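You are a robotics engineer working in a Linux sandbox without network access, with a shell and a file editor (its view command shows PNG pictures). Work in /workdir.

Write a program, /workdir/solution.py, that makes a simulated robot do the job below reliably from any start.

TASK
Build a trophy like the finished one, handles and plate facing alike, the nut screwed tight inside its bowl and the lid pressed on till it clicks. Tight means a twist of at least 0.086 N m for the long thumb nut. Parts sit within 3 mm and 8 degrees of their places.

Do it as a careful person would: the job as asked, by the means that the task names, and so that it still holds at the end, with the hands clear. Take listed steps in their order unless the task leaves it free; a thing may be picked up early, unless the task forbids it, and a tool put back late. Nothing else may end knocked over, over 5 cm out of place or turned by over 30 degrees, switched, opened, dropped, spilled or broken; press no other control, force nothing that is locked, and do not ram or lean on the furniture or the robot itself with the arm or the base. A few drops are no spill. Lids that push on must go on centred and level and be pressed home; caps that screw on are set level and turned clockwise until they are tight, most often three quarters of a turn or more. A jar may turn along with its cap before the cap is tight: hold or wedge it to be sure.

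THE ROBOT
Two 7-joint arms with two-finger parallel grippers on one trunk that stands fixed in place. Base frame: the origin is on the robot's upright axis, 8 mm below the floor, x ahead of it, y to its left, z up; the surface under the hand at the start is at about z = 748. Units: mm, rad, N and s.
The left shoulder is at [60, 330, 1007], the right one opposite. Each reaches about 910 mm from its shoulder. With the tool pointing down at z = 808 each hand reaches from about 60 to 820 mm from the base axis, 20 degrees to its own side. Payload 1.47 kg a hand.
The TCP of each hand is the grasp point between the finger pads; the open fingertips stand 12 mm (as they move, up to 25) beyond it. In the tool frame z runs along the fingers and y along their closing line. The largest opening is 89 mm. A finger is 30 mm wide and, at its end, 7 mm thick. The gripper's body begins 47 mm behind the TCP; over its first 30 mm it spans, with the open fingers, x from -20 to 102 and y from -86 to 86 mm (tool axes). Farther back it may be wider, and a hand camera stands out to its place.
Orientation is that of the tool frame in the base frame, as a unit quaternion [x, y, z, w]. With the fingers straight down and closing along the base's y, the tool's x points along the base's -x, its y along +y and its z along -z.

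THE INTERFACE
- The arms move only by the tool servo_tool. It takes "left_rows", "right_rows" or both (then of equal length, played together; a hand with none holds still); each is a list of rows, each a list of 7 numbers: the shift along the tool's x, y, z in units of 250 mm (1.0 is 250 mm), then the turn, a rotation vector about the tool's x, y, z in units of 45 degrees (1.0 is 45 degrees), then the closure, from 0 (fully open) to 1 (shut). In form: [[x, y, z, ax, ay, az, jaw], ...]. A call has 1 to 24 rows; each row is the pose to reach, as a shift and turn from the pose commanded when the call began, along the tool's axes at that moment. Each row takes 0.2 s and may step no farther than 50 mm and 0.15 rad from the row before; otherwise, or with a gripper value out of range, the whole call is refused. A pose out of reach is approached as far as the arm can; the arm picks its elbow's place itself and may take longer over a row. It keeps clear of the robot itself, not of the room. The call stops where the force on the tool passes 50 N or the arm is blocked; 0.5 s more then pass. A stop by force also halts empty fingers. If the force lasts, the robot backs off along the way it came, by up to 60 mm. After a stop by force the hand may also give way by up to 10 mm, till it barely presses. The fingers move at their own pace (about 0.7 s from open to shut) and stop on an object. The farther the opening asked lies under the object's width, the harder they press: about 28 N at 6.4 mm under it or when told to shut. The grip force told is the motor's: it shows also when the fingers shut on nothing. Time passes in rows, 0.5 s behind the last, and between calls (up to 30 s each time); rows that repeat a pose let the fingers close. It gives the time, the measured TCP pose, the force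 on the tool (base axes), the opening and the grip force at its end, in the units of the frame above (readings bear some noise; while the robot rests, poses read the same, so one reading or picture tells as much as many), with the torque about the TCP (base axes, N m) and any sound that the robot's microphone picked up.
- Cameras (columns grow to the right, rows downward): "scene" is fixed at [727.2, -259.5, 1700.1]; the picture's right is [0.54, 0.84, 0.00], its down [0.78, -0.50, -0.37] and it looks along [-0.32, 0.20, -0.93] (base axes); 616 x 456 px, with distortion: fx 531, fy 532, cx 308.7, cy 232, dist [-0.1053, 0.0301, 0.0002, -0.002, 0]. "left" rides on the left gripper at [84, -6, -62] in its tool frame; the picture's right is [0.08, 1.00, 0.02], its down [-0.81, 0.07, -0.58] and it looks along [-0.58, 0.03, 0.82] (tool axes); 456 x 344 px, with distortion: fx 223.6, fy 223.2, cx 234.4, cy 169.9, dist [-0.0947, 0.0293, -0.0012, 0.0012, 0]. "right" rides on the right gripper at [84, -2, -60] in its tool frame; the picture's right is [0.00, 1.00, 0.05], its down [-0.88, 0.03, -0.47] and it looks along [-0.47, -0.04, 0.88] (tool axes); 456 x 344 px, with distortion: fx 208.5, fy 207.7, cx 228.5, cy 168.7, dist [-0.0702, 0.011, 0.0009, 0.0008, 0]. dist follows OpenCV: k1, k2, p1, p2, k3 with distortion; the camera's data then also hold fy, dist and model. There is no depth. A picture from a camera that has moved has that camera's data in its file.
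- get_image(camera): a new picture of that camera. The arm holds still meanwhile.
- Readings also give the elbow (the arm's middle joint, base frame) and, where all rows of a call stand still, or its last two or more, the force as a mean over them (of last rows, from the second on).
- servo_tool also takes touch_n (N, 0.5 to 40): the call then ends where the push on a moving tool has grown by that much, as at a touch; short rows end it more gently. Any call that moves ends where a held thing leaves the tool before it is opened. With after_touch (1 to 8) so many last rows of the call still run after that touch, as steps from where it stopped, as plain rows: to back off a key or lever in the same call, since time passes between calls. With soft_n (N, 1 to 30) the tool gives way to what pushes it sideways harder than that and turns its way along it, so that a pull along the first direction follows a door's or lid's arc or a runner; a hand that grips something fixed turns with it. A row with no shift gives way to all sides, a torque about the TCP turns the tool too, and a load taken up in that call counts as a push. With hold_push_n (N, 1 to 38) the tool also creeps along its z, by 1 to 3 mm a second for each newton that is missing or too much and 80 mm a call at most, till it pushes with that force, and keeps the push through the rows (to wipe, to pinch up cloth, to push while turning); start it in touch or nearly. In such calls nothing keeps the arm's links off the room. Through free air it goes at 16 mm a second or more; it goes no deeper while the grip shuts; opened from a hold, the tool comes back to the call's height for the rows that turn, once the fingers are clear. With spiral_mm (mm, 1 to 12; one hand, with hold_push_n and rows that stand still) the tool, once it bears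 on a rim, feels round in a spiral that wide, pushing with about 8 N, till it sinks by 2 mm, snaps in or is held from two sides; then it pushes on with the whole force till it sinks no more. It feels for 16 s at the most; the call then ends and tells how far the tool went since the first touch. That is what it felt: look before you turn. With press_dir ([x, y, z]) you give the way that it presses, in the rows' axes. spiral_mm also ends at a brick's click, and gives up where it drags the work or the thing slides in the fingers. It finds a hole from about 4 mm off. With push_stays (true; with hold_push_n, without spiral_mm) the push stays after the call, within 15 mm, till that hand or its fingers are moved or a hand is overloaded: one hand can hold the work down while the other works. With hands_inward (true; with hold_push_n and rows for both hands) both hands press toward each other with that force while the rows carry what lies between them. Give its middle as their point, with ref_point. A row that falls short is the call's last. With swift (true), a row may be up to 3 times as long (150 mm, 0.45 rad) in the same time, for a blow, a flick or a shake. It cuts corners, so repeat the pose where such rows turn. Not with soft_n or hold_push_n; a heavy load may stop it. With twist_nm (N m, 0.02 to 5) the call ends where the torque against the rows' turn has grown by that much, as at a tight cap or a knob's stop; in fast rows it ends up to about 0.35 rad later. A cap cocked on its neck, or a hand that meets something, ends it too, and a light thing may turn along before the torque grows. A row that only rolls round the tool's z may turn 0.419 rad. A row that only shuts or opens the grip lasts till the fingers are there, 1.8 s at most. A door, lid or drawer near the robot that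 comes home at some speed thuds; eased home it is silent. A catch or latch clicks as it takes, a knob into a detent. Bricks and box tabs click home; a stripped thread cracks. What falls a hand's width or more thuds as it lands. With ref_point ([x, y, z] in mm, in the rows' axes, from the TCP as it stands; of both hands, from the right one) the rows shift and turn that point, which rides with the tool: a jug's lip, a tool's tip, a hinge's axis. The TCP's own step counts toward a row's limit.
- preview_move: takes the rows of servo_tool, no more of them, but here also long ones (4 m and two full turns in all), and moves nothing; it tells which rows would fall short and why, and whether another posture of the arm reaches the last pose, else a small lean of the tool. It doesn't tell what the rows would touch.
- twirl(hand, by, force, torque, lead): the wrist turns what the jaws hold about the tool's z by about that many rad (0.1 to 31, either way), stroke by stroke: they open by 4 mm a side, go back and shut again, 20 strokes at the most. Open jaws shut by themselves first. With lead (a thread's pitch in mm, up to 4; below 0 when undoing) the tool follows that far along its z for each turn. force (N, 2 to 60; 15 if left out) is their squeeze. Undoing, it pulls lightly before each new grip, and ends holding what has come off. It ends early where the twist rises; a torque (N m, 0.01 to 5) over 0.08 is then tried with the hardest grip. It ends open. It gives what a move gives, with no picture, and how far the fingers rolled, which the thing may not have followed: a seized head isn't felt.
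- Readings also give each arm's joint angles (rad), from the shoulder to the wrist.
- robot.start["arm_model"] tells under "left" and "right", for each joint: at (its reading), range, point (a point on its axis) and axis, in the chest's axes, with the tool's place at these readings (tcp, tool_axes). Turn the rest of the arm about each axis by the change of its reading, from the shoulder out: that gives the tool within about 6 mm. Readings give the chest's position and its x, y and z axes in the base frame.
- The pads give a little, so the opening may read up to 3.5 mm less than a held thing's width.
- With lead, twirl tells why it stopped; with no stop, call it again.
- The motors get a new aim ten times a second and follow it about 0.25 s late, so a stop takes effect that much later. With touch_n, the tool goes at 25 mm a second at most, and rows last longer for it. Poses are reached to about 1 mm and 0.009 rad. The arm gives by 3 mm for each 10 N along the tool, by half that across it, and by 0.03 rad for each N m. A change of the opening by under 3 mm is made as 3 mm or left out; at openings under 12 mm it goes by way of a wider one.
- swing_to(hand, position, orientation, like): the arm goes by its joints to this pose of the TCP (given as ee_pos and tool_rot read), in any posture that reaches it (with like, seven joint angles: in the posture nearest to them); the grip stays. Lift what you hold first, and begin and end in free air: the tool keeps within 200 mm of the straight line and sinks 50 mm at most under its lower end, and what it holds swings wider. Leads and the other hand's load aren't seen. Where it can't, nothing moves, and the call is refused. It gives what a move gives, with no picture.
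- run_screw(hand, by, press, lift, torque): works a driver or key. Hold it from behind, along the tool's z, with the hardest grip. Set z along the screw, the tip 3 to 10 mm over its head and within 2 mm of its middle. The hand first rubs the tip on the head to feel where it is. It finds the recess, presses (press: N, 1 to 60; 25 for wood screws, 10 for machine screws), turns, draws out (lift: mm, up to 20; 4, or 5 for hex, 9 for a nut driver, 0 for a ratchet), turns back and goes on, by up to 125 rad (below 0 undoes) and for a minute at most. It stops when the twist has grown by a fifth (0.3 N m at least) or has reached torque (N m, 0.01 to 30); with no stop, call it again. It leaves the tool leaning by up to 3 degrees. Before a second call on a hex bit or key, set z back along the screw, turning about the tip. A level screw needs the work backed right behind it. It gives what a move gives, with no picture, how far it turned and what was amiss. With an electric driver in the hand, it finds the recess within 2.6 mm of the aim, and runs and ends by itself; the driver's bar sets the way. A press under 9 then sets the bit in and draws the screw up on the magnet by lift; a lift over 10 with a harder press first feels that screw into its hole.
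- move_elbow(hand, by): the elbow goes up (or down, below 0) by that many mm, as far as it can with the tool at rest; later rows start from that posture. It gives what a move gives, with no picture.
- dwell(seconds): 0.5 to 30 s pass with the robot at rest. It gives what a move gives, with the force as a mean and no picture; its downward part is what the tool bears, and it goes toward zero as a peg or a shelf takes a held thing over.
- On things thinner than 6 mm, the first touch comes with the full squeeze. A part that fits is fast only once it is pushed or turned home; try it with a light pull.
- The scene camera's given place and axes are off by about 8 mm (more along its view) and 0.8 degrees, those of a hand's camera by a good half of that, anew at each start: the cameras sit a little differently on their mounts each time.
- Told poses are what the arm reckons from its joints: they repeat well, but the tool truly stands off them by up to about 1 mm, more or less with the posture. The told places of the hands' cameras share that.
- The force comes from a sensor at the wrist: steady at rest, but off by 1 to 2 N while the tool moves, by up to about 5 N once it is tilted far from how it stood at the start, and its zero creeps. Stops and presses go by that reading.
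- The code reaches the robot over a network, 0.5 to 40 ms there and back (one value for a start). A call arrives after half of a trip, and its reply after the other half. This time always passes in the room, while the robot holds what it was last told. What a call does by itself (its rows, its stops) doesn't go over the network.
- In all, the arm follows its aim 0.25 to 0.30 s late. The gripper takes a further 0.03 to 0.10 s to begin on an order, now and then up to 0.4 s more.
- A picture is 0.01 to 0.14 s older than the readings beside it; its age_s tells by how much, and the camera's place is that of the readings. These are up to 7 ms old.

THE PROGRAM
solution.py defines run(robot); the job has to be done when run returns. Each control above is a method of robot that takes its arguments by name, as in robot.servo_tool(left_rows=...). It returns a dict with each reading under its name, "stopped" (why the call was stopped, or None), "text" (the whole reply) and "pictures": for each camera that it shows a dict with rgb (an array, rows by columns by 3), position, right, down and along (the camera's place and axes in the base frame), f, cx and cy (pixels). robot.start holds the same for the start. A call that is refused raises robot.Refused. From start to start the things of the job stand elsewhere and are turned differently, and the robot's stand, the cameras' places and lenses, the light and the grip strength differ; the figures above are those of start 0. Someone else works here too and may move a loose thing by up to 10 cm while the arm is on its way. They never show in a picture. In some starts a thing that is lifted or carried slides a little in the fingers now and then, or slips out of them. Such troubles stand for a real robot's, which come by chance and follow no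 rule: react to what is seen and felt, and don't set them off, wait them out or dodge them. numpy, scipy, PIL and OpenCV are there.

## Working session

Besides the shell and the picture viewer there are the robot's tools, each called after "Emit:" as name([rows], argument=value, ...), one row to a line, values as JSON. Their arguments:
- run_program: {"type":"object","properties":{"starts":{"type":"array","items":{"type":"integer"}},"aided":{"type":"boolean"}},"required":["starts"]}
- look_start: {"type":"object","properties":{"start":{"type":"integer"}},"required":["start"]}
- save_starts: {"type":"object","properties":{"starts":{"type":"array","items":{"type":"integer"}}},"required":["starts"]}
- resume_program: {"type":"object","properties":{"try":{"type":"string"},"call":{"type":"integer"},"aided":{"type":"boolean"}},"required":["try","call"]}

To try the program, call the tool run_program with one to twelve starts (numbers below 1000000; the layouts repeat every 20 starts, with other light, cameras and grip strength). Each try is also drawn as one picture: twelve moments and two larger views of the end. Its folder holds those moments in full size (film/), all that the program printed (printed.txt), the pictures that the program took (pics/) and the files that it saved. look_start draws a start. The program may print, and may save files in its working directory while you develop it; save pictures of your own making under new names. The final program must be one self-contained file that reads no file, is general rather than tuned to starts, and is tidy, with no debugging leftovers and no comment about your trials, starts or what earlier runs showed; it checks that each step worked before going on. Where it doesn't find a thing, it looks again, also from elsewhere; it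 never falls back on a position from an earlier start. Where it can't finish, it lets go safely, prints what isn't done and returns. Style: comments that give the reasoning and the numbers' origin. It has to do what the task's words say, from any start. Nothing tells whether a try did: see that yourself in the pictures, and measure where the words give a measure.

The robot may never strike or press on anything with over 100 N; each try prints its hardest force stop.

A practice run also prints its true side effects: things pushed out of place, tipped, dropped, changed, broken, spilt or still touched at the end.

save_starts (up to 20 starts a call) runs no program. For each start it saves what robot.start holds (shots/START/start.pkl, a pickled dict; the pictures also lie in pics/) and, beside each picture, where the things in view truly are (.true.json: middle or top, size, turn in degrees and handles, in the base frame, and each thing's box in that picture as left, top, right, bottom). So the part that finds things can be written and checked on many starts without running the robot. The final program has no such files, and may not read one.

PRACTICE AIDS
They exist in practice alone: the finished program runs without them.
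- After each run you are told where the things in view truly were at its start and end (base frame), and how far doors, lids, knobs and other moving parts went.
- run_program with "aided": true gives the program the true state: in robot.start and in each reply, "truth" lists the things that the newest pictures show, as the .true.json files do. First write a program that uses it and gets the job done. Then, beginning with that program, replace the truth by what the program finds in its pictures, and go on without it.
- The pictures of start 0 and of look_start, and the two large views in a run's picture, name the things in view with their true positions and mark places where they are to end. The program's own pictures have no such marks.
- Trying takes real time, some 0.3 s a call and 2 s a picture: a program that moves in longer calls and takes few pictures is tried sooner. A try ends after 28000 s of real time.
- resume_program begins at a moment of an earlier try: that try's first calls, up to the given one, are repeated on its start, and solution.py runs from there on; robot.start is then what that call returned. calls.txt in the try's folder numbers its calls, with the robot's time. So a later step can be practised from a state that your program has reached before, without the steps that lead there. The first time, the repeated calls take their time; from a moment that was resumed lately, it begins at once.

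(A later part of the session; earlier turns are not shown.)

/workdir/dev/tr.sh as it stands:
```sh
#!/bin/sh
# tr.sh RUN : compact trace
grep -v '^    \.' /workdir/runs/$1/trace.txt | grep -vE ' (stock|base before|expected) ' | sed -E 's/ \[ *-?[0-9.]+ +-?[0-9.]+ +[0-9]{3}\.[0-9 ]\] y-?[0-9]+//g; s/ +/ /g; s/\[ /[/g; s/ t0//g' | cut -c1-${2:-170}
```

Emit:
run_program(starts=[145,160,161,162,163,164,165,166,170,172,176,178], aided=true)

```text
start 145: the program ran to its end; ended at 689 s after 298 calls; force stops 0; side effects: none; picture: runs/034_start145/film.png
truly, at the start (base frame, mm): marble trophy base middle [513.0, 73.0, 805.0], turned 11.0 degrees; trophy plate middle [482.0, -158.0, 751.0], turned -53.0 degrees; trophy plinth middle [463.0, -77.0, 742.0], turned -80.0 degrees; trophy collar middle [380.0, -102.0, 739.0], turned 22.0 degrees; trophy column middle [396.0, -152.0, 756.0], turned 7.0 degrees; trophy collar middle [449.0, 353.0, 739.0], turned -71.0 degrees; trophy stem middle [452.0, 261.0, 747.0], turned -172.0 degrees; trophy bowl middle [503.0, 315.0, 753.0], turned 118.0 degrees; long thumb nut middle [436.0, -279.0, 739.0], turned -177.0 degrees; star lid middle [508.0, -304.0, 761.0], turned 159.0 degrees; red trophy parts tray middle [442.0, -122.0, 740.0], turned -82.0 degrees; paint brush middle [579.0, -219.0, 736.0], turned 99.0 degrees; blue trophy parts tray middle [480.0, 280.0, 738.0], turned -97.0 degrees; paint brush middle [630.0, -179.0, 736.0], turned 86.0 degrees; blunt pencil middle [548.0, -464.0, 734.0], turned 58.0 degrees; blunt pencil middle [609.0, -448.0, 734.0], turned 82.0 degrees
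truly, at the end (base frame, mm): marble trophy base middle [513.0, 73.0, 805.0], turned 11.0 degrees; trophy plate middle [522.0, 32.0, 777.0], turned 11.0 degrees; trophy plinth middle [510.0, 87.0, 768.0], turned -79.0 degrees; trophy collar middle [511.0, 86.0, 829.0], turned -53.0 degrees; trophy column middle [511.0, 87.0, 804.0], turned 13.0 degrees; trophy collar middle [511.0, 87.0, 779.0], turned -125.0 degrees; trophy stem middle [511.0, 87.0, 845.0], turned 161.0 degrees; trophy bowl middle [511.0, 86.0, 874.0], turned -170.0 degrees; long thumb nut middle [511.0, 87.0, 887.0], turned -148.0 degrees; star lid middle [511.0, 86.0, 917.0], turned -169.0 degrees; blunt pencil middle [548.0, -464.0, 734.0], turned 58.0 degrees
truly, parts that move: glue gun stand switch turns from -12 (shut) to 12 (open) degrees: -12 at the start, -12 to -12 on the way, -12 at the end; sharpener crank turns from 0 (shut) to 360 (open) degrees: -0 at the start, -0 to -0 on the way, -0 at the end; shavings drawer slides from 0 (shut) to 60 (open) mm: 0 at the start, 0 to 0 on the way, 0 at the end
The trophy is built: the nut is tight and the lid has clicked.
clock 689 real 1443 pics 56

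start 160: the program ran to its end; ended at 710 s after 309 calls; force stops 0; side effects: none; picture: runs/034_start160/film.png
truly, at the start (base frame, mm): marble trophy base middle [603.0, -88.0, 808.0], turned -99.0 degrees; trophy plate middle [500.0, -176.0, 754.0], turned -170.0 degrees; trophy plinth middle [450.0, -261.0, 745.0], turned -85.0 degrees; trophy collar middle [521.0, -303.0, 742.0], turned -66.0 degrees; trophy column middle [569.0, -240.0, 759.0], turned -73.0 degrees; trophy collar middle [583.0, 75.0, 742.0], turned -75.0 degrees; trophy stem middle [591.0, 134.0, 750.0], turned -155.0 degrees; trophy bowl middle [510.0, 115.0, 756.0], turned -132.0 degrees; long thumb nut middle [552.0, 209.0, 746.0], turned -40.0 degrees; star lid middle [466.0, -424.0, 764.0], turned 21.0 degrees; red trophy parts tray middle [499.0, -251.0, 743.0], turned 56.0 degrees; blue trophy parts tray middle [543.0, 158.0, 741.0], turned 81.0 degrees; paint brush middle [637.0, -316.0, 739.0], turned 74.0 degrees; paint brush middle [684.0, -310.0, 739.0], turned 77.0 degrees; finished trophy middle [655.0, 378.0, 843.0], turned -84.0 degrees; wooden door plaque middle [763.0, -309.0, 740.0], turned 80.0 degrees
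truly, at the end (base frame, mm): marble trophy base middle [605.0, -88.0, 808.0], turned -100.0 degrees; trophy plate middle [564.0, -81.0, 780.0], turned -100.0 degrees; trophy plinth middle [619.0, -91.0, 771.0], turned 170.0 degrees; trophy collar middle [619.0, -91.0, 782.0], turned -72.0 degrees; trophy column middle [619.0, -91.0, 807.0], turned -96.0 degrees; trophy collar middle [619.0, -91.0, 832.0], turned 137.0 degrees; trophy stem middle [619.0, -91.0, 848.0], turned -62.0 degrees; trophy bowl middle [619.0, -91.0, 878.0], turned 79.0 degrees; long thumb nut middle [619.0, -91.0, 891.0], turned 77.0 degrees; star lid middle [619.0, -91.0, 920.0], turned -100.0 degrees
The trophy is built: the nut is tight and the lid has clicked.
clock 710 real 1554 pics 56

start 161: the program ran to its end; ended at 808 s after 356 calls; force stops 0; side effects: none; picture: runs/034_start161/film.png
truly, at the start (base frame, mm): marble trophy base middle [624.0, -101.0, 820.0], turned -5.0 degrees; trophy plate middle [516.0, -262.0, 766.0], turned 145.0 degrees; trophy plinth middle [506.0, -158.0, 757.0], turned -171.0 degrees; trophy collar middle [412.0, -175.0, 754.0], turned 67.0 degrees; trophy column middle [419.0, -284.0, 771.0], turned -67.0 degrees; trophy collar middle [512.0, 245.0, 754.0], turned 39.0 degrees; trophy stem middle [540.0, 149.0, 762.0], turned -150.0 degrees; trophy bowl middle [594.0, 209.0, 768.0], turned -93.0 degrees; long thumb nut middle [472.0, -397.0, 754.0], turned -9.0 degrees; star lid middle [612.0, 113.0, 780.0], turned -128.0 degrees; red trophy parts tray middle [470.0, -232.0, 755.0], turned -83.0 degrees; paint brush middle [610.0, -299.0, 751.0], turned 83.0 degrees; paint brush middle [648.0, -295.0, 751.0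], turned 81.0 degrees; blue trophy parts tray middle [567.0, 168.0, 753.0], turned -90.0 degrees; blunt pencil middle [569.0, -571.0, 750.0], turned 71.0 degrees; blunt pencil middle [604.0, -562.0, 750.0], turned 77.0 degrees
truly, at the end (base frame, mm): marble trophy base middle [625.0, -101.0, 820.0], turned -5.0 degrees; trophy plate middle [621.0, -143.0, 792.0], turned -5.0 degrees; trophy plinth middle [627.0, -88.0, 783.0], turned 85.0 degrees; trophy collar middle [627.0, -87.0, 794.0], turned -28.0 degrees; trophy bowl middle [627.0, -87.0, 890.0], turned 174.0 degrees; star lid middle [627.0, -87.0, 932.0], turned 175.0 degrees; blunt pencil middle [569.0, -571.0, 750.0], turned 71.0 degrees
truly, parts that move: shavings drawer slides from 0 (shut) to 60 (open) mm: 0 at the start, 0 to 0 on the way, 0 at the end
Setback with the nut: the nut isn't where it was
The trophy is built: the nut is tight and the lid has clicked.
clock 808 real 1613 pics 72

start 162: the program ran to its end; ended at 785 s after 323 calls; force stops 1, the hardest at 59 N; side effects: none; picture: runs/034_start162/film.png
truly, at the start (base frame, mm): marble trophy base middle [471.0, 63.0, 822.0], turned -14.0 degrees; trophy plate middle [550.0, -146.0, 768.0], turned 159.0 degrees; trophy plinth middle [520.0, -60.0, 759.0], turned 112.0 degrees; trophy collar middle [433.0, -104.0, 756.0], turned 148.0 degrees; trophy column middle [478.0, -148.0, 773.0], turned -103.0 degrees; trophy collar middle [328.0, 307.0, 756.0], turned -75.0 degrees; trophy stem middle [343.0, 235.0, 764.0], turned -14.0 degrees; trophy bowl middle [414.0, 288.0, 770.0], turned 147.0 degrees; long thumb nut middle [379.0, 194.0, 760.0], turned 56.0 degrees; star lid middle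 [539.0, -295.0, 778.0], turned 101.0 degrees; blue trophy parts tray middle [390.0, 258.0, 755.0], turned -81.0 degrees; finished trophy middle [443.0, 509.0, 857.0], turned -93.0 degrees; greeting card middle [652.0, 431.0, 749.0], turned -57.0 degrees; red trophy parts tray middle [499.0, -127.0, 757.0], turned -74.0 degrees; award card middle [712.0, 151.0, 750.0], turned -75.0 degrees; award card middle [712.0, 151.0, 749.0], turned -77.0 degrees
truly, at the end (base frame, mm): marble trophy base middle [557.0, -295.0, 822.0], turned 101.0 degrees; trophy plate middle [598.0, -287.0, 794.0], turned 101.0 degrees; trophy plinth middle [543.0, -297.0, 785.0], turned 101.0 degrees; trophy collar middle [543.0, -298.0, 796.0], turned 134.0 degrees; trophy column middle [543.0, -298.0, 821.0], turned -105.0 degrees; trophy collar middle [543.0, -297.0, 846.0], turned 20.0 degrees; trophy stem middle [543.0, -298.0, 862.0], turned 101.0 degrees; trophy bowl middle [543.0, -298.0, 892.0], turned 100.0 degrees; star lid middle [543.0, -298.0, 934.0], turned 99.0 degrees; finished trophy middle [443.0, 509.0, 857.0], turned -93.0 degrees; blue trophy parts tray middle [390.0, 258.0, 755.0], turned -81.0 degrees
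truly, parts that move: glue gun stand switch turns from -12 (shut) to 12 (open) degrees: -12 at the start, -12 to -12 on the way, -12 at the end
Setback with the lid: the base isn't where it was
Setback with the lid: the base isn't where it was
The trophy is built: the nut is tight and the lid has clicked.
clock 785 real 1707 pics 68

start 163: the program ran to its end; ended at 769 s after 325 calls; force stops 0; side effects: none; picture: runs/034_start163/film.png
truly, at the start (base frame, mm): marble trophy base middle [489.0, -22.0, 813.0], turned 56.0 degrees; trophy plate middle [561.0, 132.0, 759.0], turned -178.0 degrees; trophy plinth middle [585.0, 246.0, 750.0], turned -167.0 degrees; trophy collar middle [515.0, 227.0, 747.0], turned -12.0 degrees; trophy column middle [503.0, 161.0, 764.0], turned -114.0 degrees; trophy collar middle [489.0, -156.0, 747.0], turned 25.0 degrees; trophy stem middle [466.0, -250.0, 755.0], turned -5.0 degrees; trophy bowl middle [560.0, -184.0, 761.0], turned 128.0 degrees; long thumb nut middle [522.0, -390.0, 747.0], turned 167.0 degrees; star lid middle [533.0, -318.0, 773.0], turned -102.0 degrees; red trophy parts tray middle [539.0, 188.0, 748.0], turned -100.0 degrees; blue trophy parts tray middle [517.0, -241.0, 746.0], turned -102.0 degrees; paint brush middle [639.0, -262.0, 744.0], turned 85.0 degrees; paint brush middle [664.0, -264.0, 744.0], turned 88.0 degrees; finished trophy middle [638.0, 430.0, 848.0], turned -106.0 degrees; greeting card middle [767.0, 227.0, 739.0], turned -131.0 degrees
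truly, at the end (base frame, mm): marble trophy base middle [490.0, -22.0, 813.0], turned 57.0 degrees; trophy plate middle [524.0, -45.0, 785.0], turned 57.0 degrees; trophy plinth middle [477.0, -14.0, 776.0], turned -33.0 degrees; trophy collar middle [477.0, -15.0, 787.0], turned -126.0 degrees; trophy column middle [477.0, -15.0, 812.0], turned -56.0 degrees; trophy collar middle [478.0, -14.0, 837.0], turned 179.0 degrees; trophy stem middle [478.0, -14.0, 853.0], turned -159.0 degrees; trophy bowl middle [478.0, -15.0, 883.0], turned 57.0 degrees; long thumb nut middle [478.0, -14.0, 896.0], turned -89.0 degrees; star lid middle [478.0, -15.0, 925.0], turned 56.0 degrees
truly, parts that move: glue gun stand switch turns from -12 (shut) to 12 (open) degrees: -12 at the start, -12 to -12 on the way, -12 at the end; shavings drawer slides from 0 (shut) to 60 (open) mm: 0 at the start, 0 to 0 on the way, 0 at the end
Setback with the column: the column isn't where it was
Setback with the collar: the hand met something on its way to the collar
The trophy is built: the nut is tight and the lid has clicked.
clock 770 real 1564 pics 68

start 164: the program ran to its end; ended at 753 s after 323 calls; force stops 0; side effects: none; picture: runs/034_start164/film.png
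truly, at the start (base frame, mm): marble trophy base middle [423.0, 71.0, 807.0], turned -130.0 degrees; trophy plate middle [480.0, -185.0, 753.0], turned 14.0 degrees; trophy plinth middle [489.0, -108.0, 744.0], turned 25.0 degrees; trophy collar middle [403.0, -84.0, 741.0], turned -95.0 degrees; trophy column middle [392.0, -183.0, 758.0], turned -162.0 degrees; trophy collar middle [418.0, 365.0, 741.0], turned 161.0 degrees; trophy stem middle [399.0, 294.0, 749.0], turned -82.0 degrees; trophy bowl middle [488.0, 351.0, 755.0], turned 9.0 degrees; long thumb nut middle [439.0, -283.0, 741.0], turned 11.0 degrees; star lid middle [459.0, 269.0, 767.0], turned 84.0 degrees; blue trophy parts tray middle [444.0, 309.0, 740.0], turned -104.0 degrees; red trophy parts tray middle [458.0, -133.0, 742.0], turned -95.0 degrees; paint brush middle [603.0, -123.0, 738.0], turned 91.0 degrees; paint brush middle [641.0, -142.0, 738.0], turned 84.0 degrees; greeting card middle [679.0, 349.0, 733.0], turned -66.0 degrees; award card middle [718.0, 116.0, 735.0], turned -88.0 degrees
truly, at the end (base frame, mm): marble trophy base middle [424.0, 70.0, 807.0], turned -130.0 degrees; trophy plate middle [392.0, 97.0, 779.0], turned -130.0 degrees; trophy plinth middle [434.0, 61.0, 770.0], turned -130.0 degrees; trophy collar middle [435.0, 61.0, 781.0], turned -24.0 degrees; trophy column middle [435.0, 61.0, 806.0], turned 67.0 degrees; trophy collar middle [434.0, 61.0, 831.0], turned 68.0 degrees; trophy stem middle [435.0, 61.0, 847.0], turned -137.0 degrees; trophy bowl middle [435.0, 62.0, 877.0], turned -131.0 degrees; star lid middle [435.0, 62.0, 919.0], turned 50.0 degrees; finished trophy middle [539.0, 541.0, 842.0], turned -94.0 degrees; blue trophy parts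 tray middle [444.0, 308.0, 740.0], turned -104.0 degrees; blunt pencil middle [550.0, -441.0, 736.0], turned 41.0 degrees
truly, parts that move: glue gun stand switch turns from -12 (shut) to 12 (open) degrees: -12 at the start, -12 to -12 on the way, -12 at the end; sharpener crank turns from 0 (shut) to 360 (open) degrees: -0 at the start, -0 to -0 on the way, -0 at the end; shavings drawer slides from 0 (shut) to 60 (open) mm: 0 at the start, 0 to 0 on the way, 0 at the end
Setback with the plinth: the plinth isn't where it was
The trophy is built: the nut is tight and the lid has clicked.
clock 753 real 1589 pics 66

start 165: the program ran to its end; ended at 680 s after 299 calls; force stops 0; side effects: none; picture: runs/034_start165/film.png
truly, at the start (base frame, mm): marble trophy base middle [513.0, 73.0, 820.0], turned 11.0 degrees; trophy plate middle [482.0, -158.0, 766.0], turned -53.0 degrees; trophy plinth middle [463.0, -77.0, 757.0], turned -80.0 degrees; trophy collar middle [380.0, -102.0, 754.0], turned 22.0 degrees; trophy column middle [396.0, -152.0, 771.0], turned 7.0 degrees; trophy collar middle [449.0, 353.0, 754.0], turned -71.0 degrees; trophy stem middle [452.0, 261.0, 762.0], turned -172.0 degrees; trophy bowl middle [503.0, 315.0, 768.0], turned 118.0 degrees; long thumb nut middle [436.0, -279.0, 754.0], turned -177.0 degrees; star lid middle [508.0, -304.0, 776.0], turned 159.0 degrees; red trophy parts tray middle [442.0, -122.0, 755.0], turned -82.0 degrees; paint brush middle [579.0, -219.0, 751.0], turned 99.0 degrees; blue trophy parts tray middle [480.0, 280.0, 753.0], turned -97.0 degrees; paint brush middle [630.0, -179.0, 751.0], turned 86.0 degrees; blunt pencil middle [548.0, -464.0, 750.0], turned 58.0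 degrees; blunt pencil middle [609.0, -448.0, 750.0], turned 82.0 degrees
truly, at the end (base frame, mm): marble trophy base middle [513.0, 73.0, 820.0], turned 11.0 degrees; trophy plate middle [521.0, 31.0, 792.0], turned 11.0 degrees; trophy plinth middle [510.0, 87.0, 783.0], turned -79.0 degrees; trophy collar middle [511.0, 87.0, 844.0], turned 116.0 degrees; trophy column middle [510.0, 86.0, 819.0], turned 117.0 degrees; trophy collar middle [510.0, 87.0, 794.0], turned -124.0 degrees; trophy stem middle [510.0, 87.0, 860.0], turned -162.0 degrees; trophy bowl middle [510.0, 87.0, 890.0], turned -169.0 degrees; long thumb nut middle [510.0, 87.0, 903.0], turned -157.0 degrees; star lid middle [510.0, 87.0, 932.0], turned -169.0 degrees; blunt pencil middle [548.0, -464.0, 750.0], turned 58.0 degrees; finished trophy middle [623.0, 503.0, 855.0], turned -49.0 degrees
truly, parts that move: glue gun stand switch turns from -12 (shut) to 12 (open) degrees: -12 at the start, -12 to -12 on the way, -12 at the end; shavings drawer slides from 0 (shut) to 60 (open) mm: 0 at the start, 0 to 0 on the way, 0 at the end; sharpener crank turns from 0 (shut) to 360 (open) degrees: -0 at the start, -0 to -0 on the way, -0 at the end
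Setback with the collar: the hand met something on its way to the collar
The trophy is built: the nut is tight and the lid has clicked.
clock 680 real 1440 pics 56

start 166: the program ran to its end; ended at 667 s after 293 calls; force stops 0; side effects: none; picture: runs/034_start166/film.png
truly, at the start (base frame, mm): marble trophy base middle [611.0, -125.0, 818.0], turned -150.0 degrees; trophy plate middle [556.0, 59.0, 763.0], turned 159.0 degrees; trophy plinth middle [599.0, 108.0, 754.0], turned -28.0 degrees; trophy collar middle [514.0, 143.0, 751.0], turned -129.0 degrees; trophy column middle [507.0, 91.0, 768.0], turned 36.0 degrees; trophy collar middle [422.0, -284.0, 751.0], turned 26.0 degrees; trophy stem middle [442.0, -351.0, 759.0], turned -51.0 degrees; trophy bowl middle [514.0, -259.0, 765.0], turned -148.0 degrees; long thumb nut middle [458.0, -393.0, 767.0], turned -168.0 degrees; star lid middle [528.0, -354.0, 778.0], turned 118.0 degrees; red trophy parts tray middle [548.0, 102.0, 752.0], turned -113.0 degrees; blue trophy parts tray middle [478.0, -322.0, 750.0], turned -84.0 degrees; paint brush middle [607.0, -361.0, 749.0], turned 97.0 degrees; finished trophy middle [690.0, 268.0, 852.0], turned -149.0 degrees; paint brush middle [654.0, -373.0, 749.0], turned 82.0 degrees; greeting card middle [771.0, 118.0, 744.0], turned -105.0 degrees
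truly, at the end (base frame, mm): marble trophy base middle [612.0, -125.0, 818.0], turned -150.0 degrees; trophy plate middle [591.0, -88.0, 789.0], turned -150.0 degrees; trophy plinth middle [619.0, -137.0, 780.0], turned 30.0 degrees; trophy column middle [619.0, -137.0, 816.0], turned -68.0 degrees; trophy collar middle [619.0, -136.0, 791.0], turned -70.0 degrees; trophy stem middle [619.0, -136.0, 857.0], turned 105.0 degrees; trophy bowl middle [619.0, -137.0, 887.0], turned -151.0 degrees; long thumb nut middle [619.0, -137.0, 900.0], turned -41.0 degrees; star lid middle [619.0, -137.0, 930.0], turned 30.0 degrees; blue trophy parts tray middle [478.0, -322.0, 750.0], turned -84.0 degrees
The trophy is built: the nut is tight and the lid has clicked.
clock 667 real 1430 pics 56

start 170: the program ran to its end; ended at 667 s after 276 calls; force stops 0; side effects: none; picture: runs/034_start170/film.png
truly, at the start (base frame, mm): marble trophy base middle [460.0, -45.0, 822.0], turned -165.0 degrees; trophy plate middle [502.0, -315.0, 767.0], turned 102.0 degrees; trophy plinth middle [503.0, -231.0, 758.0], turned 65.0 degrees; trophy collar middle [436.0, -170.0, 755.0], turned 29.0 degrees; trophy column middle [412.0, -265.0, 772.0], turned -72.0 degrees; trophy collar middle [443.0, 185.0, 755.0], turned -154.0 degrees; trophy stem middle [469.0, 120.0, 763.0], turned -162.0 degrees; trophy bowl middle [506.0, 219.0, 769.0], turned -130.0 degrees; long thumb nut middle [595.0, -416.0, 755.0], turned 178.0 degrees; star lid middle [539.0, 124.0, 782.0], turned 165.0 degrees; red trophy parts tray middle [472.0, -252.0, 756.0], turned -106.0 degrees; blue trophy parts tray middle [500.0, 156.0, 754.0], turned -73.0 degrees; paint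 brush middle [641.0, -258.0, 753.0], turned 76.0 degrees; blunt pencil middle [623.0, -527.0, 751.0], turned 81.0 degrees; paint brush middle [678.0, -286.0, 753.0], turned 84.0 degrees
truly, at the end (base frame, mm): marble trophy base middle [460.0, -45.0, 822.0], turned -164.0 degrees; trophy plate middle [448.0, -5.0, 793.0], turned -164.0 degrees; trophy plinth middle [463.0, -59.0, 784.0], turned 106.0 degrees; trophy collar middle [463.0, -59.0, 845.0], turned -1.0 degrees; trophy column middle [464.0, -59.0, 820.0], turned 123.0 degrees; trophy collar middle [463.0, -58.0, 795.0], turned -44.0 degrees; trophy stem middle [463.0, -58.0, 861.0], turned 77.0 degrees; trophy bowl middle [463.0, -59.0, 891.0], turned 15.0 degrees; star lid middle [463.0, -59.0, 934.0], turned 15.0 degrees; finished trophy middle [605.0, 421.0, 856.0], turned -115.0 degrees
The trophy is built: the nut is tight and the lid has clicked.
clock 666 real 1402 pics 53

start 172: the program ran to its end; ended at 811 s after 343 calls; force stops 0; side effects: none; picture: runs/034_start172/film.png
truly, at the start (base frame, mm): marble trophy base middle [555.0, 123.0, 823.0], turned -152.0 degrees; trophy plate middle [503.0, 311.0, 768.0], turned -83.0 degrees; trophy plinth middle [462.0, 402.0, 759.0], turned 28.0 degrees; trophy collar middle [411.0, 359.0, 756.0], turned -164.0 degrees; trophy column middle [447.0, 283.0, 773.0], turned -131.0 degrees; trophy collar middle [406.0, -52.0, 756.0], turned -28.0 degrees; trophy stem middle [451.0, -146.0, 764.0], turned -72.0 degrees; trophy bowl middle [482.0, -50.0, 770.0], turned 142.0 degrees; long thumb nut middle [537.0, -113.0, 760.0], turned 31.0 degrees; star lid middle [570.0, -228.0, 779.0], turned -73.0 degrees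; finished trophy middle [465.0, 567.0, 857.0], turned -109.0 degrees; red trophy parts tray middle [470.0, 322.0, 757.0], turned -61.0 degrees; greeting card middle [665.0, 472.0, 749.0], turned -76.0 degrees; blue trophy parts tray middle [485.0, -100.0, 755.0], turned -70.0 degrees; greeting card middle [658.0, 576.0, 749.0], turned -79.0 degrees; glue gun stand switch middle [837.0, 388.0, 779.0], turned to -12.0 degrees (shut -12.0, open 12.0)
truly, at the end (base frame, mm): marble trophy base middle [556.0, 123.0, 823.0], turned -152.0 degrees; trophy plate middle [536.0, 160.0, 794.0], turned -151.0 degrees; trophy plinth middle [563.0, 110.0, 785.0], turned -151.0 degrees; trophy collar middle [563.0, 110.0, 796.0], turned -129.0 degrees; trophy bowl middle [562.0, 110.0, 892.0], turned 29.0 degrees; star lid middle [562.0, 110.0, 935.0], turned 29.0 degrees; finished trophy middle [465.0, 567.0, 857.0], turned -109.0 degrees; red trophy parts tray middle [470.0, 322.0, 757.0], turned -61.0 degrees
truly, parts that move: glue gun stand switch turns from -12 (shut) to 12 (open) degrees: -12 at the start, -12 to -12 on the way, -12 at the end
The trophy is built: the nut is tight and the lid has clicked.
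clock 811 real 1579 pics 62

start 176: the program ran to its end; ended at 792 s after 330 calls; force stops 0; side effects: none; picture: runs/034_start176/film.png
truly, at the start (base frame, mm): marble trophy base middle [465.0, 122.0, 816.0], turned 93.0 degrees; trophy plate middle [495.0, 261.0, 762.0], turned -160.0 degrees; trophy plinth middle [541.0, 355.0, 753.0], turned -165.0 degrees; trophy collar middle [446.0, 398.0, 750.0], turned -87.0 degrees; trophy column middle [427.0, 277.0, 767.0], turned 165.0 degrees; trophy collar middle [491.0, -38.0, 750.0], turned 162.0 degrees; trophy stem middle [486.0, -113.0, 758.0], turned -111.0 degrees; trophy bowl middle [543.0, -84.0, 764.0], turned 167.0 degrees; long thumb nut middle [573.0, -264.0, 750.0], turned -78.0 degrees; star lid middle [555.0, -154.0, 776.0], turned -10.0 degrees; red trophy parts tray middle [486.0, 317.0, 751.0], turned -102.0 degrees; blue trophy parts tray middle [514.0, -114.0, 749.0], turned -95.0 degrees; finished trophy middle [497.0, 519.0, 850.0], turned -36.0 degrees; paint brush middle [673.0, -50.0, 747.0], turned 103.0 degrees; paint brush middle [710.0, -101.0, 747.0], turned 97.0 degrees; greeting card middle [741.0, 389.0, 742.0], turned -38.0 degrees
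truly, at the end (base frame, mm): marble trophy base middle [465.0, 122.0, 816.0], turned 93.0 degrees; trophy plate middle [507.0, 124.0, 788.0], turned 93.0 degrees; trophy plinth middle [451.0, 121.0, 779.0], turned -87.0 degrees; trophy collar middle [451.0, 121.0, 840.0], turned -137.0 degrees; trophy column middle [451.0, 121.0, 815.0], turned -100.0 degrees; trophy collar middle [451.0, 121.0, 790.0], turned -58.0 degrees; trophy stem middle [451.0, 121.0, 856.0], turned 57.0 degrees; trophy bowl middle [452.0, 121.0, 885.0], turned -87.0 degrees; long thumb nut middle [451.0, 122.0, 898.0], turned -106.0 degrees; star lid middle [452.0, 122.0, 928.0], turned 93.0 degrees; finished trophy middle [497.0, 519.0, 850.0], turned -36.0 degrees; red trophy parts tray middle [486.0, 317.0, 751.0], turned -102.0 degrees
truly, parts that move: glue gun stand switch turns from -12 (shut) to 12 (open) degrees: -12 at the start, -12 to -12 on the way, -12 at the end; sharpener crank turns from 0 (shut) to 360 (open) degrees: -0 at the start, -0 to -0 on the way, -0 at the end; shavings drawer slides from 0 (shut) to 60 (open) mm: 0 at the start, 0 to 0 on the way, 0 at the end
Setback with the column: the column isn't where it was
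The trophy is built: the nut is tight and the lid has clicked.
clock 792 real 1605 pics 69

start 178: the program ran to its end; ended at 892 s after 397 calls; force stops 0; side effects: none; picture: runs/034_start178/film.png
truly, at the start (base frame, mm): marble trophy base middle [696.0, -94.0, 824.0], turned -59.0 degrees; trophy plate middle [502.0, -249.0, 769.0], turned -82.0 degrees; trophy plinth middle [497.0, -341.0, 760.0], turned 11.0 degrees; trophy collar middle [587.0, -351.0, 757.0], turned 92.0 degrees; trophy column middle [574.0, -218.0, 774.0], turned 178.0 degrees; trophy collar middle [656.0, 10.0, 757.0], turned -73.0 degrees; trophy stem middle [671.0, 114.0, 765.0], turned -34.0 degrees; trophy bowl middle [582.0, 62.0, 771.0], turned 114.0 degrees; long thumb nut middle [566.0, -477.0, 757.0], turned 120.0 degrees; star lid middle [585.0, 145.0, 784.0], turned -63.0 degrees; red trophy parts tray middle [538.0, -274.0, 758.0], turned 92.0 degrees; blue trophy parts tray middle [622.0, 101.0, 756.0], turned 75.0 degrees; paint brush middle [695.0, -357.0, 755.0], turned 83.0 degrees
truly, at the end (base frame, mm): marble trophy base middle [686.0, -118.0, 824.0], turned -59.0 degrees; trophy plate middle [650.0, -139.0, 795.0], turned -59.0 degrees; trophy plinth middle [698.0, -110.0, 786.0], turned 31.0 degrees; trophy collar middle [698.0, -110.0, 797.0], turned 175.0 degrees; trophy column middle [698.0, -110.0, 822.0], turned 84.0 degrees; trophy collar middle [698.0, -110.0, 847.0], turned 99.0 degrees; trophy stem middle [697.0, -111.0, 863.0], turned -112.0 degrees; trophy bowl middle [698.0, -111.0, 893.0], turned -59.0 degrees; star lid middle [698.0, -111.0, 936.0], turned 121.0 degrees
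Setback with the plate: the base isn't where it was
The trophy is built: the nut is tight and the lid has clicked.
clock 892 real 1713 pics 79
```

```bash
cd /workdir; grep -n "MOVE <lid" runs/034_start162/trace.txt | head; awk '/MOVE <lid/{f=1} f' runs/034_start162/trace.txt | tr -s ' ' | sed 's/q\[[^]]*\]//' | cut -c1-190 | head -60
```

```text
311:623 #49 MOVE <lid 0.58 [ 538.6 -295.3  778.4] y-260 t0 E[-0.4 -0.3  0.4] t0 dy-1> right 20.00 0.00 23
623 #49 MOVE <lid 0.58 [ 538.6 -295.3 778.4] y-260 t0 E[-0.4 -0.3 0.4] t0 dy-1> right 20.00 0.00 23
 . 624.5 l [ 473.7 77.1 1049.6] e[-0.4 0.4 -0.4] r4 F[ 0.4 0.2 -0.4] w0.0  
 . 627.1 l [ 301. 520.1 1100.3] e[1. 0.1 0.3] r2 F[ 0. 0.1 -0.1] w0.0  
 . 629.5 l [ 299.7 520. 1100.4] e[-0.3 0. 0.4] r1 F[ 0. 0.4 -0.1] w88.9  
 . 632.2 r [ 539. -295. 1049.1] e[ 0.4 0.3 -0.9] r4 F[0.2 0. 0.6] w88.4  
 . 634.0 r [ 538.2 -295.2 877.4] e[-0.4 0.1 -0.2] r4 F[-0.1 0.5 0.8] w88.4  
634 #50 confirm <lid 0.77 [ 538. -295.5 778.4] y-259 t0 E[-1. -0.5 0.4] t0 dy-0> 0.77
 . 635.6 r [ 538. -295.3 876.9] e[ 0. 0.2 -0.7] r5 F[0.4 0.1 0.5] w23.1  
 . 640.6 r [ 537.5 -295.5 807.8] e[-0.5 0. 0.2] r5 F[0.4 0. 0.6] w23.1  ['touch_n'] 
641 #51 confirm <lid 0.61 [ 538.4 -295.6 778.4] y-261 t0 E[-0.6 -0.6 0.4] t0 dy-2> 0.63
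 . 641.8 r [ 537.5 -295.5 807.8] e[-0.5 0. 0.2] r5 F[0.2 0.2 0.6] w7.9  
642 #51 gripped 7.90 27.8
 . 643.1 r [ 538.1 -295.4 823.1] e[0.1 0.1 0.5] r4 F[0.2 0.1 0.4] w7.9  
 . 644.5 r [ 538.2 -295.7 878.3] e[ 0.2 -0.2 0.7] r5 F[0.1 0.1 0.2] w7.9  
 . 649.3 r [ 556.4 -146.6 1030.1] e[0.2 0.1 0.5] r5 F[ 0.3 -0.3 0.3] w7.9  
 . 653.6 r [ 473.8 76.9 1004.8] e[-0.3 0.2 0.2] r3 F[0.5 0.4 0.5] w7.9  
654 #52 expected <lid 0.00 [474. 77.2 975.6] y-14 t0 E[-0. 0.2 3.6] t0 dy0>
654 #52 in hand <lid 0.65 [474.3 77. 971.7] y-14 t0 E[ 0.3 0. -0.3] t0 dy0> [ 0.3 -0.1 -4. ]
654 #52 base <base 0.58 [471.2 63.8 822.2] y-14 t0 E[-0.8 0.8 0.2] t0 dy0> 
 . 655.0 r [474.4 77.4 984. ] e[ 0.3 -0.1 0.4] r4 F[0.4 0. 0.4] w7.9  
 . 658.1 r [474.5 77.9 968.6] e[0.4 0.4 4. ] r4 F[0.3 0. 1. ] w7.9  ['touch_n'] ['stopped in row 13 (right hand): the force on the tool changed by as much as was asked; the commanded pose no
 . 659.4 r [474.6 78.1 968.5] e[0.5 0.6 3.9] r4 F[ 0.1 -0.1 1.3] w7.9  ['touch_n'] ['stopped in row 3 (right hand): the force on the tool changed by as much as was asked; the commanded pose 
 . 660.5 r [474.5 78. 968.5] e[0.4 0.5 9.4] r4 F[ 0.4 -0.2 1.3] w7.9  ['touch_n'] ['stopped in row 3 (right hand): the force on the tool changed by as much as was asked; the commanded pose n
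 . 662.3 r [474.7 78.2 968.2] e[ 0.6 0.7 -0.3] r4 F[-1.4 -2.2 11.6] w7.9  ['hold_push_n'] 
662 #52 CAUGHT 4.40 4.10
 . 663.6 r [474.5 77.7 967.2] e[-0.2 -0.5 3.7] r3 F[-0.2 -1.8 0.1] w7.9  ['touch_n'] ['heard: snap', 'stopped in row 4 (right hand): the force on the tool changed by as much as was asked; th
 . 664.3 r [474.4 77.6 967.2] e[-0.3 -0.6 -1.5] r2 F[ 0.8 0. -3.7] w7.9  
 . 666.9 r [473.4 73.3 968.7] e[-0.1 -0. 0. ] r7 F[ 1.7 2.2 -3.2] w7.9  ['touch_n'] 
667 #52 sideways False [-1.3 -4.9 0. ] [ 1.7 2.2 -3.2]
 . 667.7 r [474. 77.1 967.6] e[-0.7 -1.1 -1.1] r4 F[ 1.1 0.4 -4.4] w7.9  
 . 685.0 r [474.6 77.7 967. ] e[-0.1 -0.5 -1.7] r6 F[1.8 1.2 6. ] w7.9  ['hold_push_n', 'spiral_mm'] ['the right tool went since the first touch: [0.3, 0.3, -0.1]']
685 #52 spiral [0.3, 0.3, -0.1]
ches
685 #52 seated [ 0.5 0.2 -1.1] False
 . 687.2 r [474.3 76.2 999. ] e[-0.3 -1.5 -5.6] r6 F[ 0.3 -0.1 -9.2] w7.9  
 . 688.2 r [ 474.6 77.7 1004.1] e[-0. -0. -0.5] r6 F[ 0. -0.3 -9. ] w7.9  
688 #53 expected <lid 0.00 [474.8 77.9 975. ] y-14 t0 E[-0.2 -0.1 4. ] t1 dy0>
688 #53 in hand <lid 0.69 [474.9 78. 972. ] y-14 t0 E[-0.1 0. 1. ] t1 dy0> [ 0.1 0.1 -3. ]
688 #53 base <base 0.24 [470.8 63.5 822.2] y-14 t0 E[ -1.2 -1.5 -36.8] t1 dy-2> 
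688 #53 SETBACK the base isn't where it was
 . 693.0 r [ 555.9 -154.9 1029.2] e[ 0.4 0.2 -0.4] r5 F[ 0.4 0.1 -9.2] w7.9  
 . 697.1 r [ 543.4 -297. 966. ] e[ 5. -1.4 88.4] r12 F[ 0.2 -0.2 -8.7] w8.4  ['stops so far: 1, the hardest at 59 N', 'stopped in row 18 (right hand): the force on the tool passed its limit 
 . 698.1 r [ 543.4 -297.6 965.3] e[ 0. -0.6 78.6] r5 F[ 0. 0. -8.] w7.9  ['touch_n'] ['stops so far: 1, the hardest at 59 N', 'stopped in row 3 (right hand): the force on the tool changed by
 . 699.1 r [ 544. -296.8 965.4] e[0.6 0.2 0.1] r5 F[ 0.1 -0.1 0.4] w15.2  ['stops so far: 1, the hardest at 59 N']
 . 700.7 r [ 543.2 -296.8 1035.3] e[-0.2 0.2 0. ] r5 F[0.2 0. 0.3] w15.2  ['stops so far: 1, the hardest at 59 N']
 . 706.2 r [ 465.1 55.9 1050.2] e[0.1 0. 0.2] r6 F[ 0. -0.3 0.6] w15.2  ['stops so far: 1, the hardest at 59 N']
 . 707.7 r [ 465. 56. 1031.9] e[0. 0.1 0.6] r2 F[ 0.5 -0.3 0.9] w88.9  ['stops so far: 1, the hardest at 59 N']
708 #54 base <base 0.02 [471.1 63.8 822.2] y-14 t0 E[-85.9 358.8 0.2] t0 dy-115> 
708 #54 SETBACK the base isn't where it was
 . 708.8 r [ 465.1 55.8 1049.7] e[ 0.1 -0.1 -0.3] r2 F[0.2 0. 0.3] w88.9  ['stops so far: 1, the hardest at 59 N']
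 . 712.5 r [ 299.5 -519.6 1100. ] e[-0.5 0.4 0. ] r2 F[ 0.6 -0.2 0.5] w88.9  ['stops so far: 1, the hardest at 59 N']
 . 714.2 l [ 470.6 519.7 1050. ] e[ 0.6 -0.3 0. ] r3 F[-0.5 0.6 0.2] w88.9  ['stops so far: 1, the hardest at 59 N']
 . 715.7 l [ 469.6 299.8 1049.7] e[-0.4 -0.2 -0.3] r3 F[-0.7 0.7 -0.3] w88.9  ['stops so far: 1, the hardest at 59 N']
 . 717.1 l [ 469.9 79. 1050.2] e[-0.1 -1. 0.2] r1 F[-0.6 0. -0.1] w88.9  ['stops so far: 1, the hardest at 59 N']
 . 720.2 l [ 590.1 170.2 1050.3] e[0.1 0.2 0.3] r4 F[-0.3 0.7 0. ] w88.9  ['stops so far: 1, the hardest at 59 N']
 . 722.6 l [ 550. 250.4 1050.5] e[0. 0.4 0.5] r5 F[0.2 0.2 0.1] w88.9  ['stops so far: 1, the hardest at 59 N']
 . 728.1 l [ 590. 380. 1049.8] e[ 0. 0. -0.2] r0 F[0.3 0.5 0. ] w88.9  ['stops so far: 1, the hardest at 59 N']
 . 731.1 l [ 299.5 520.2 1100.3] e[-0.5 0.2 0.3] r5 F[0. 0.6 0. ] w88.9  ['stops so far: 1, the hardest at 59 N']
 . 732.6 r [ 470.5 -520.1 1050.2] e[ 0.5 -0.1 0.2] r3 F[ 0.5 -2. 0.8] w88.9  ['stops so far: 1, the hardest at 59 N']
 . 734.2 r [ 469.8 -300.1 1050.3] e[-0.2 -0.1 0.3] r3 F[-0.3 -1.6 1. ] w88.9  ['stops so far: 1, the hardest at 59 N']
```

```bash
cd /workdir; for r in runs/034_*; do sh dev/tr.sh $(basename $r) 130 | grep -E "CAUGHT|spiral|sideways|SETBACK|False|PUSHED|NEARER|RELAY|SLID|HAND" | sed "s/^/$(basename $r | cut -c10-) /"; done
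```

```text
145 121 #16 CAUGHT 17.46 17.06
145 128 #16 CAUGHT 3.56 2.86
145 466 #49 CAUGHT 3.62 -0.88
160 344 #36 CAUGHT 46.60 45.80
160 352 #36 CAUGHT 26.80 10.20
160 483 #49 CAUGHT 2.71 2.51
160 488 #49 sideways True [-0.5 -0.1 -0.4] [1.2 -0.7 0.2]
161 122 #16 CAUGHT 14.99 14.19
161 129 #16 spiral [-1.4, 2.0, -13.4]
161 163 #20 SLID [-9.6 -23.1 0. ] [-11.4 -20.6 0. ] <plinth 0.82 E[0.1 -0.9 -0.3] dy0> <red tray 0.66 E[0.9 -0.9 1.2] dy0> <blue tray 
161 208 #23 CAUGHT 81.58 49.98
161 327 #34 SLID [17.7 -17.7 0. ] [14.5 -14.8 0. ] <collar 0.84 E[-0.3 -0.9 -0.3]> <red tray 0.66> <blue tray 0.68 E[0.8 -0.2 -0. ] dy
161 463 #48 SETBACK the nut isn't where it was
161 787 #70 CAUGHT 3.13 2.73
161 791 #70 sideways True [-0.6 -0.2 -1.4] [1.1 0.8 -1.3]
162 124 #16 CAUGHT 2.92 2.62
162 179 #21 CAUGHT 3.91 2.51
162 439 #47 CAUGHT 5.12 0.92
162 662 #52 CAUGHT 4.40 4.10
162 667 #52 sideways False [-1.3 -4.9 0. ] [1.7 2.2 -3.2]
162 685 #52 spiral [0.3, 0.3, -0.1]
162 685 #52 seated [0.5 0.2 -1.1] False
162 688 #53 SETBACK the base isn't where it was
162 708 #54 SETBACK the base isn't where it was
163 126 #16 CAUGHT 3.99 3.99
163 242 #27 SETBACK the column isn't where it was
163 368 #44 SETBACK the hand met something on its way to the collar
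163 538 #61 CAUGHT 8.80 8.60
163 542 #61 sideways False [-4.5 0.1 -0.9] [-0.3 0.7 -1. ]
163 548 #61 spiral [0.0, 3.0, -6.1]
164 143 #18 SETBACK the plinth isn't where it was
164 252 #33 CAUGHT 91.46 75.46
164 265 #33 CAUGHT 3.86 1.26
164 304 #37 CAUGHT 87.08 59.48
164 386 #45 CAUGHT 53.53 44.33
164 524 #59 CAUGHT 7.27 1.77
165 186 #22 SETBACK the hand met something on its way to the collar
165 231 #25 CAUGHT 2.76 2.66
165 299 #32 SLID [25. 0. 0.] [20.8 0.3 0. ] <collar 0.78 E[0. 0.3 -0.7]> <red tray 0.75 E[0.5 -0.3 0.8] dy0> <blue tray 0.66>
165 369 #39 CAUGHT 2.84 2.64
165 662 #54 CAUGHT 4.54 4.44
165 666 #54 sideways True [0.1 -0.8 -0.6] [-0.1 1.6 0.8]
166 120 #16 CAUGHT 12.68 0.58
166 151 #19 SLID [-9.6 23.1 0. ] [-7.4 22.8 0. ] <plinth 0.84 E[-0.7 -0. 0.5] dy1> <red tray 0.69 E[0.8 0.1 2. ] dy-0> <blue tray 0.69
166 177 #22 base <base 0.72 E[1.4 0.1 -0.1] dy0> PUSHED
166 319 #34 CAUGHT 36.77 6.27
166 646 #54 CAUGHT 2.64 2.34
166 650 #54 sideways True [0. -0.8 -0.5] [-1.6 1.4 0. ]
170 123 #16 CAUGHT 15.93 3.03
170 126 #16 CAUGHT 3.03 2.83
172 124 #16 CAUGHT 6.42 5.72
172 173 #20 CAUGHT 101.78 78.68
172 182 #20 CAUGHT 2.68 0.88
172 294 #31 SLID [15. 0. 0.] [12.4 -1.5 -0. ] <collar 0.84 E[0. -0.7 -1.2]> <red tray 0.62 E[-0.6 -0.4 0.3] dy-0> <blue tray 0.70 E[-0
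172 447 #48 RELAY [384.8 169.4 754.8] left
172 570 #55 CAUGHT 2.85 2.75
172 573 #55 sideways True [0.1 0. -1.5] [0.3 0.4 -0.9]
172 794 #60 CAUGHT 3.70 3.40
172 797 #60 sideways True [-0.1 -0.2 -1.1] [-0.9 0.8 0.5]
176 240 #27 SETBACK the column isn't where it was
176 376 #45 SLID [17.7 -17.7 0. ] [14.9 -16.7 0. ] <collar 0.76 E[0.7 -1.1 -1. ]> <red tray 0.62 E[0. -0.3 -0.4] dy-0> <blue tray 0.66
176 409 #48 CAUGHT 37.26 23.46
176 773 #67 CAUGHT 2.50 2.40
176 777 #67 sideways True [0.5 -0.8 -1. ] [-1.4 0.3 -0.3]
178 41 #11 NEARER [-17.5 -30.3 0. ] [30. 30. 30. 30. 27.5 21.4] 5
178 131 #19 SETBACK the base isn't where it was
178 152 #20 base <base 0.75 E[1. -1.4 0. ] dy-0> PUSHED
178 312 #41 SLID [17.7 17.7 0. ] [16.3 15.4 0. ] <plinth 0.94 E[-0.6 -0.3 0.7] dy0> <red tray 0.71 E[1.5 0.6 1.2] dy0> <blue tray 0.60
178 345 #44 CAUGHT 99.68 79.78
178 350 #44 CAUGHT 70.08 51.58
178 355 #44 CAUGHT 32.68 14.48
178 445 #52 CAUGHT 45.18 16.28
178 449 #52 CAUGHT 3.18 3.08
178 478 #55 SLID [-9.6 23.1 0. ] [-11.2 20. -0. ] <collar 0.79 E[1. 0.4 0.7]> <red tray 0.71> <blue tray 0.60 E[0.9 1.3 -0.1] dy1>
178 554 #62 CAUGHT 24.08 2.88
178 556 #62 CAUGHT 2.88 2.38
178 595 #66 CAUGHT 17.31 4.91
178 655 #72 CAUGHT 5.05 0.85
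```

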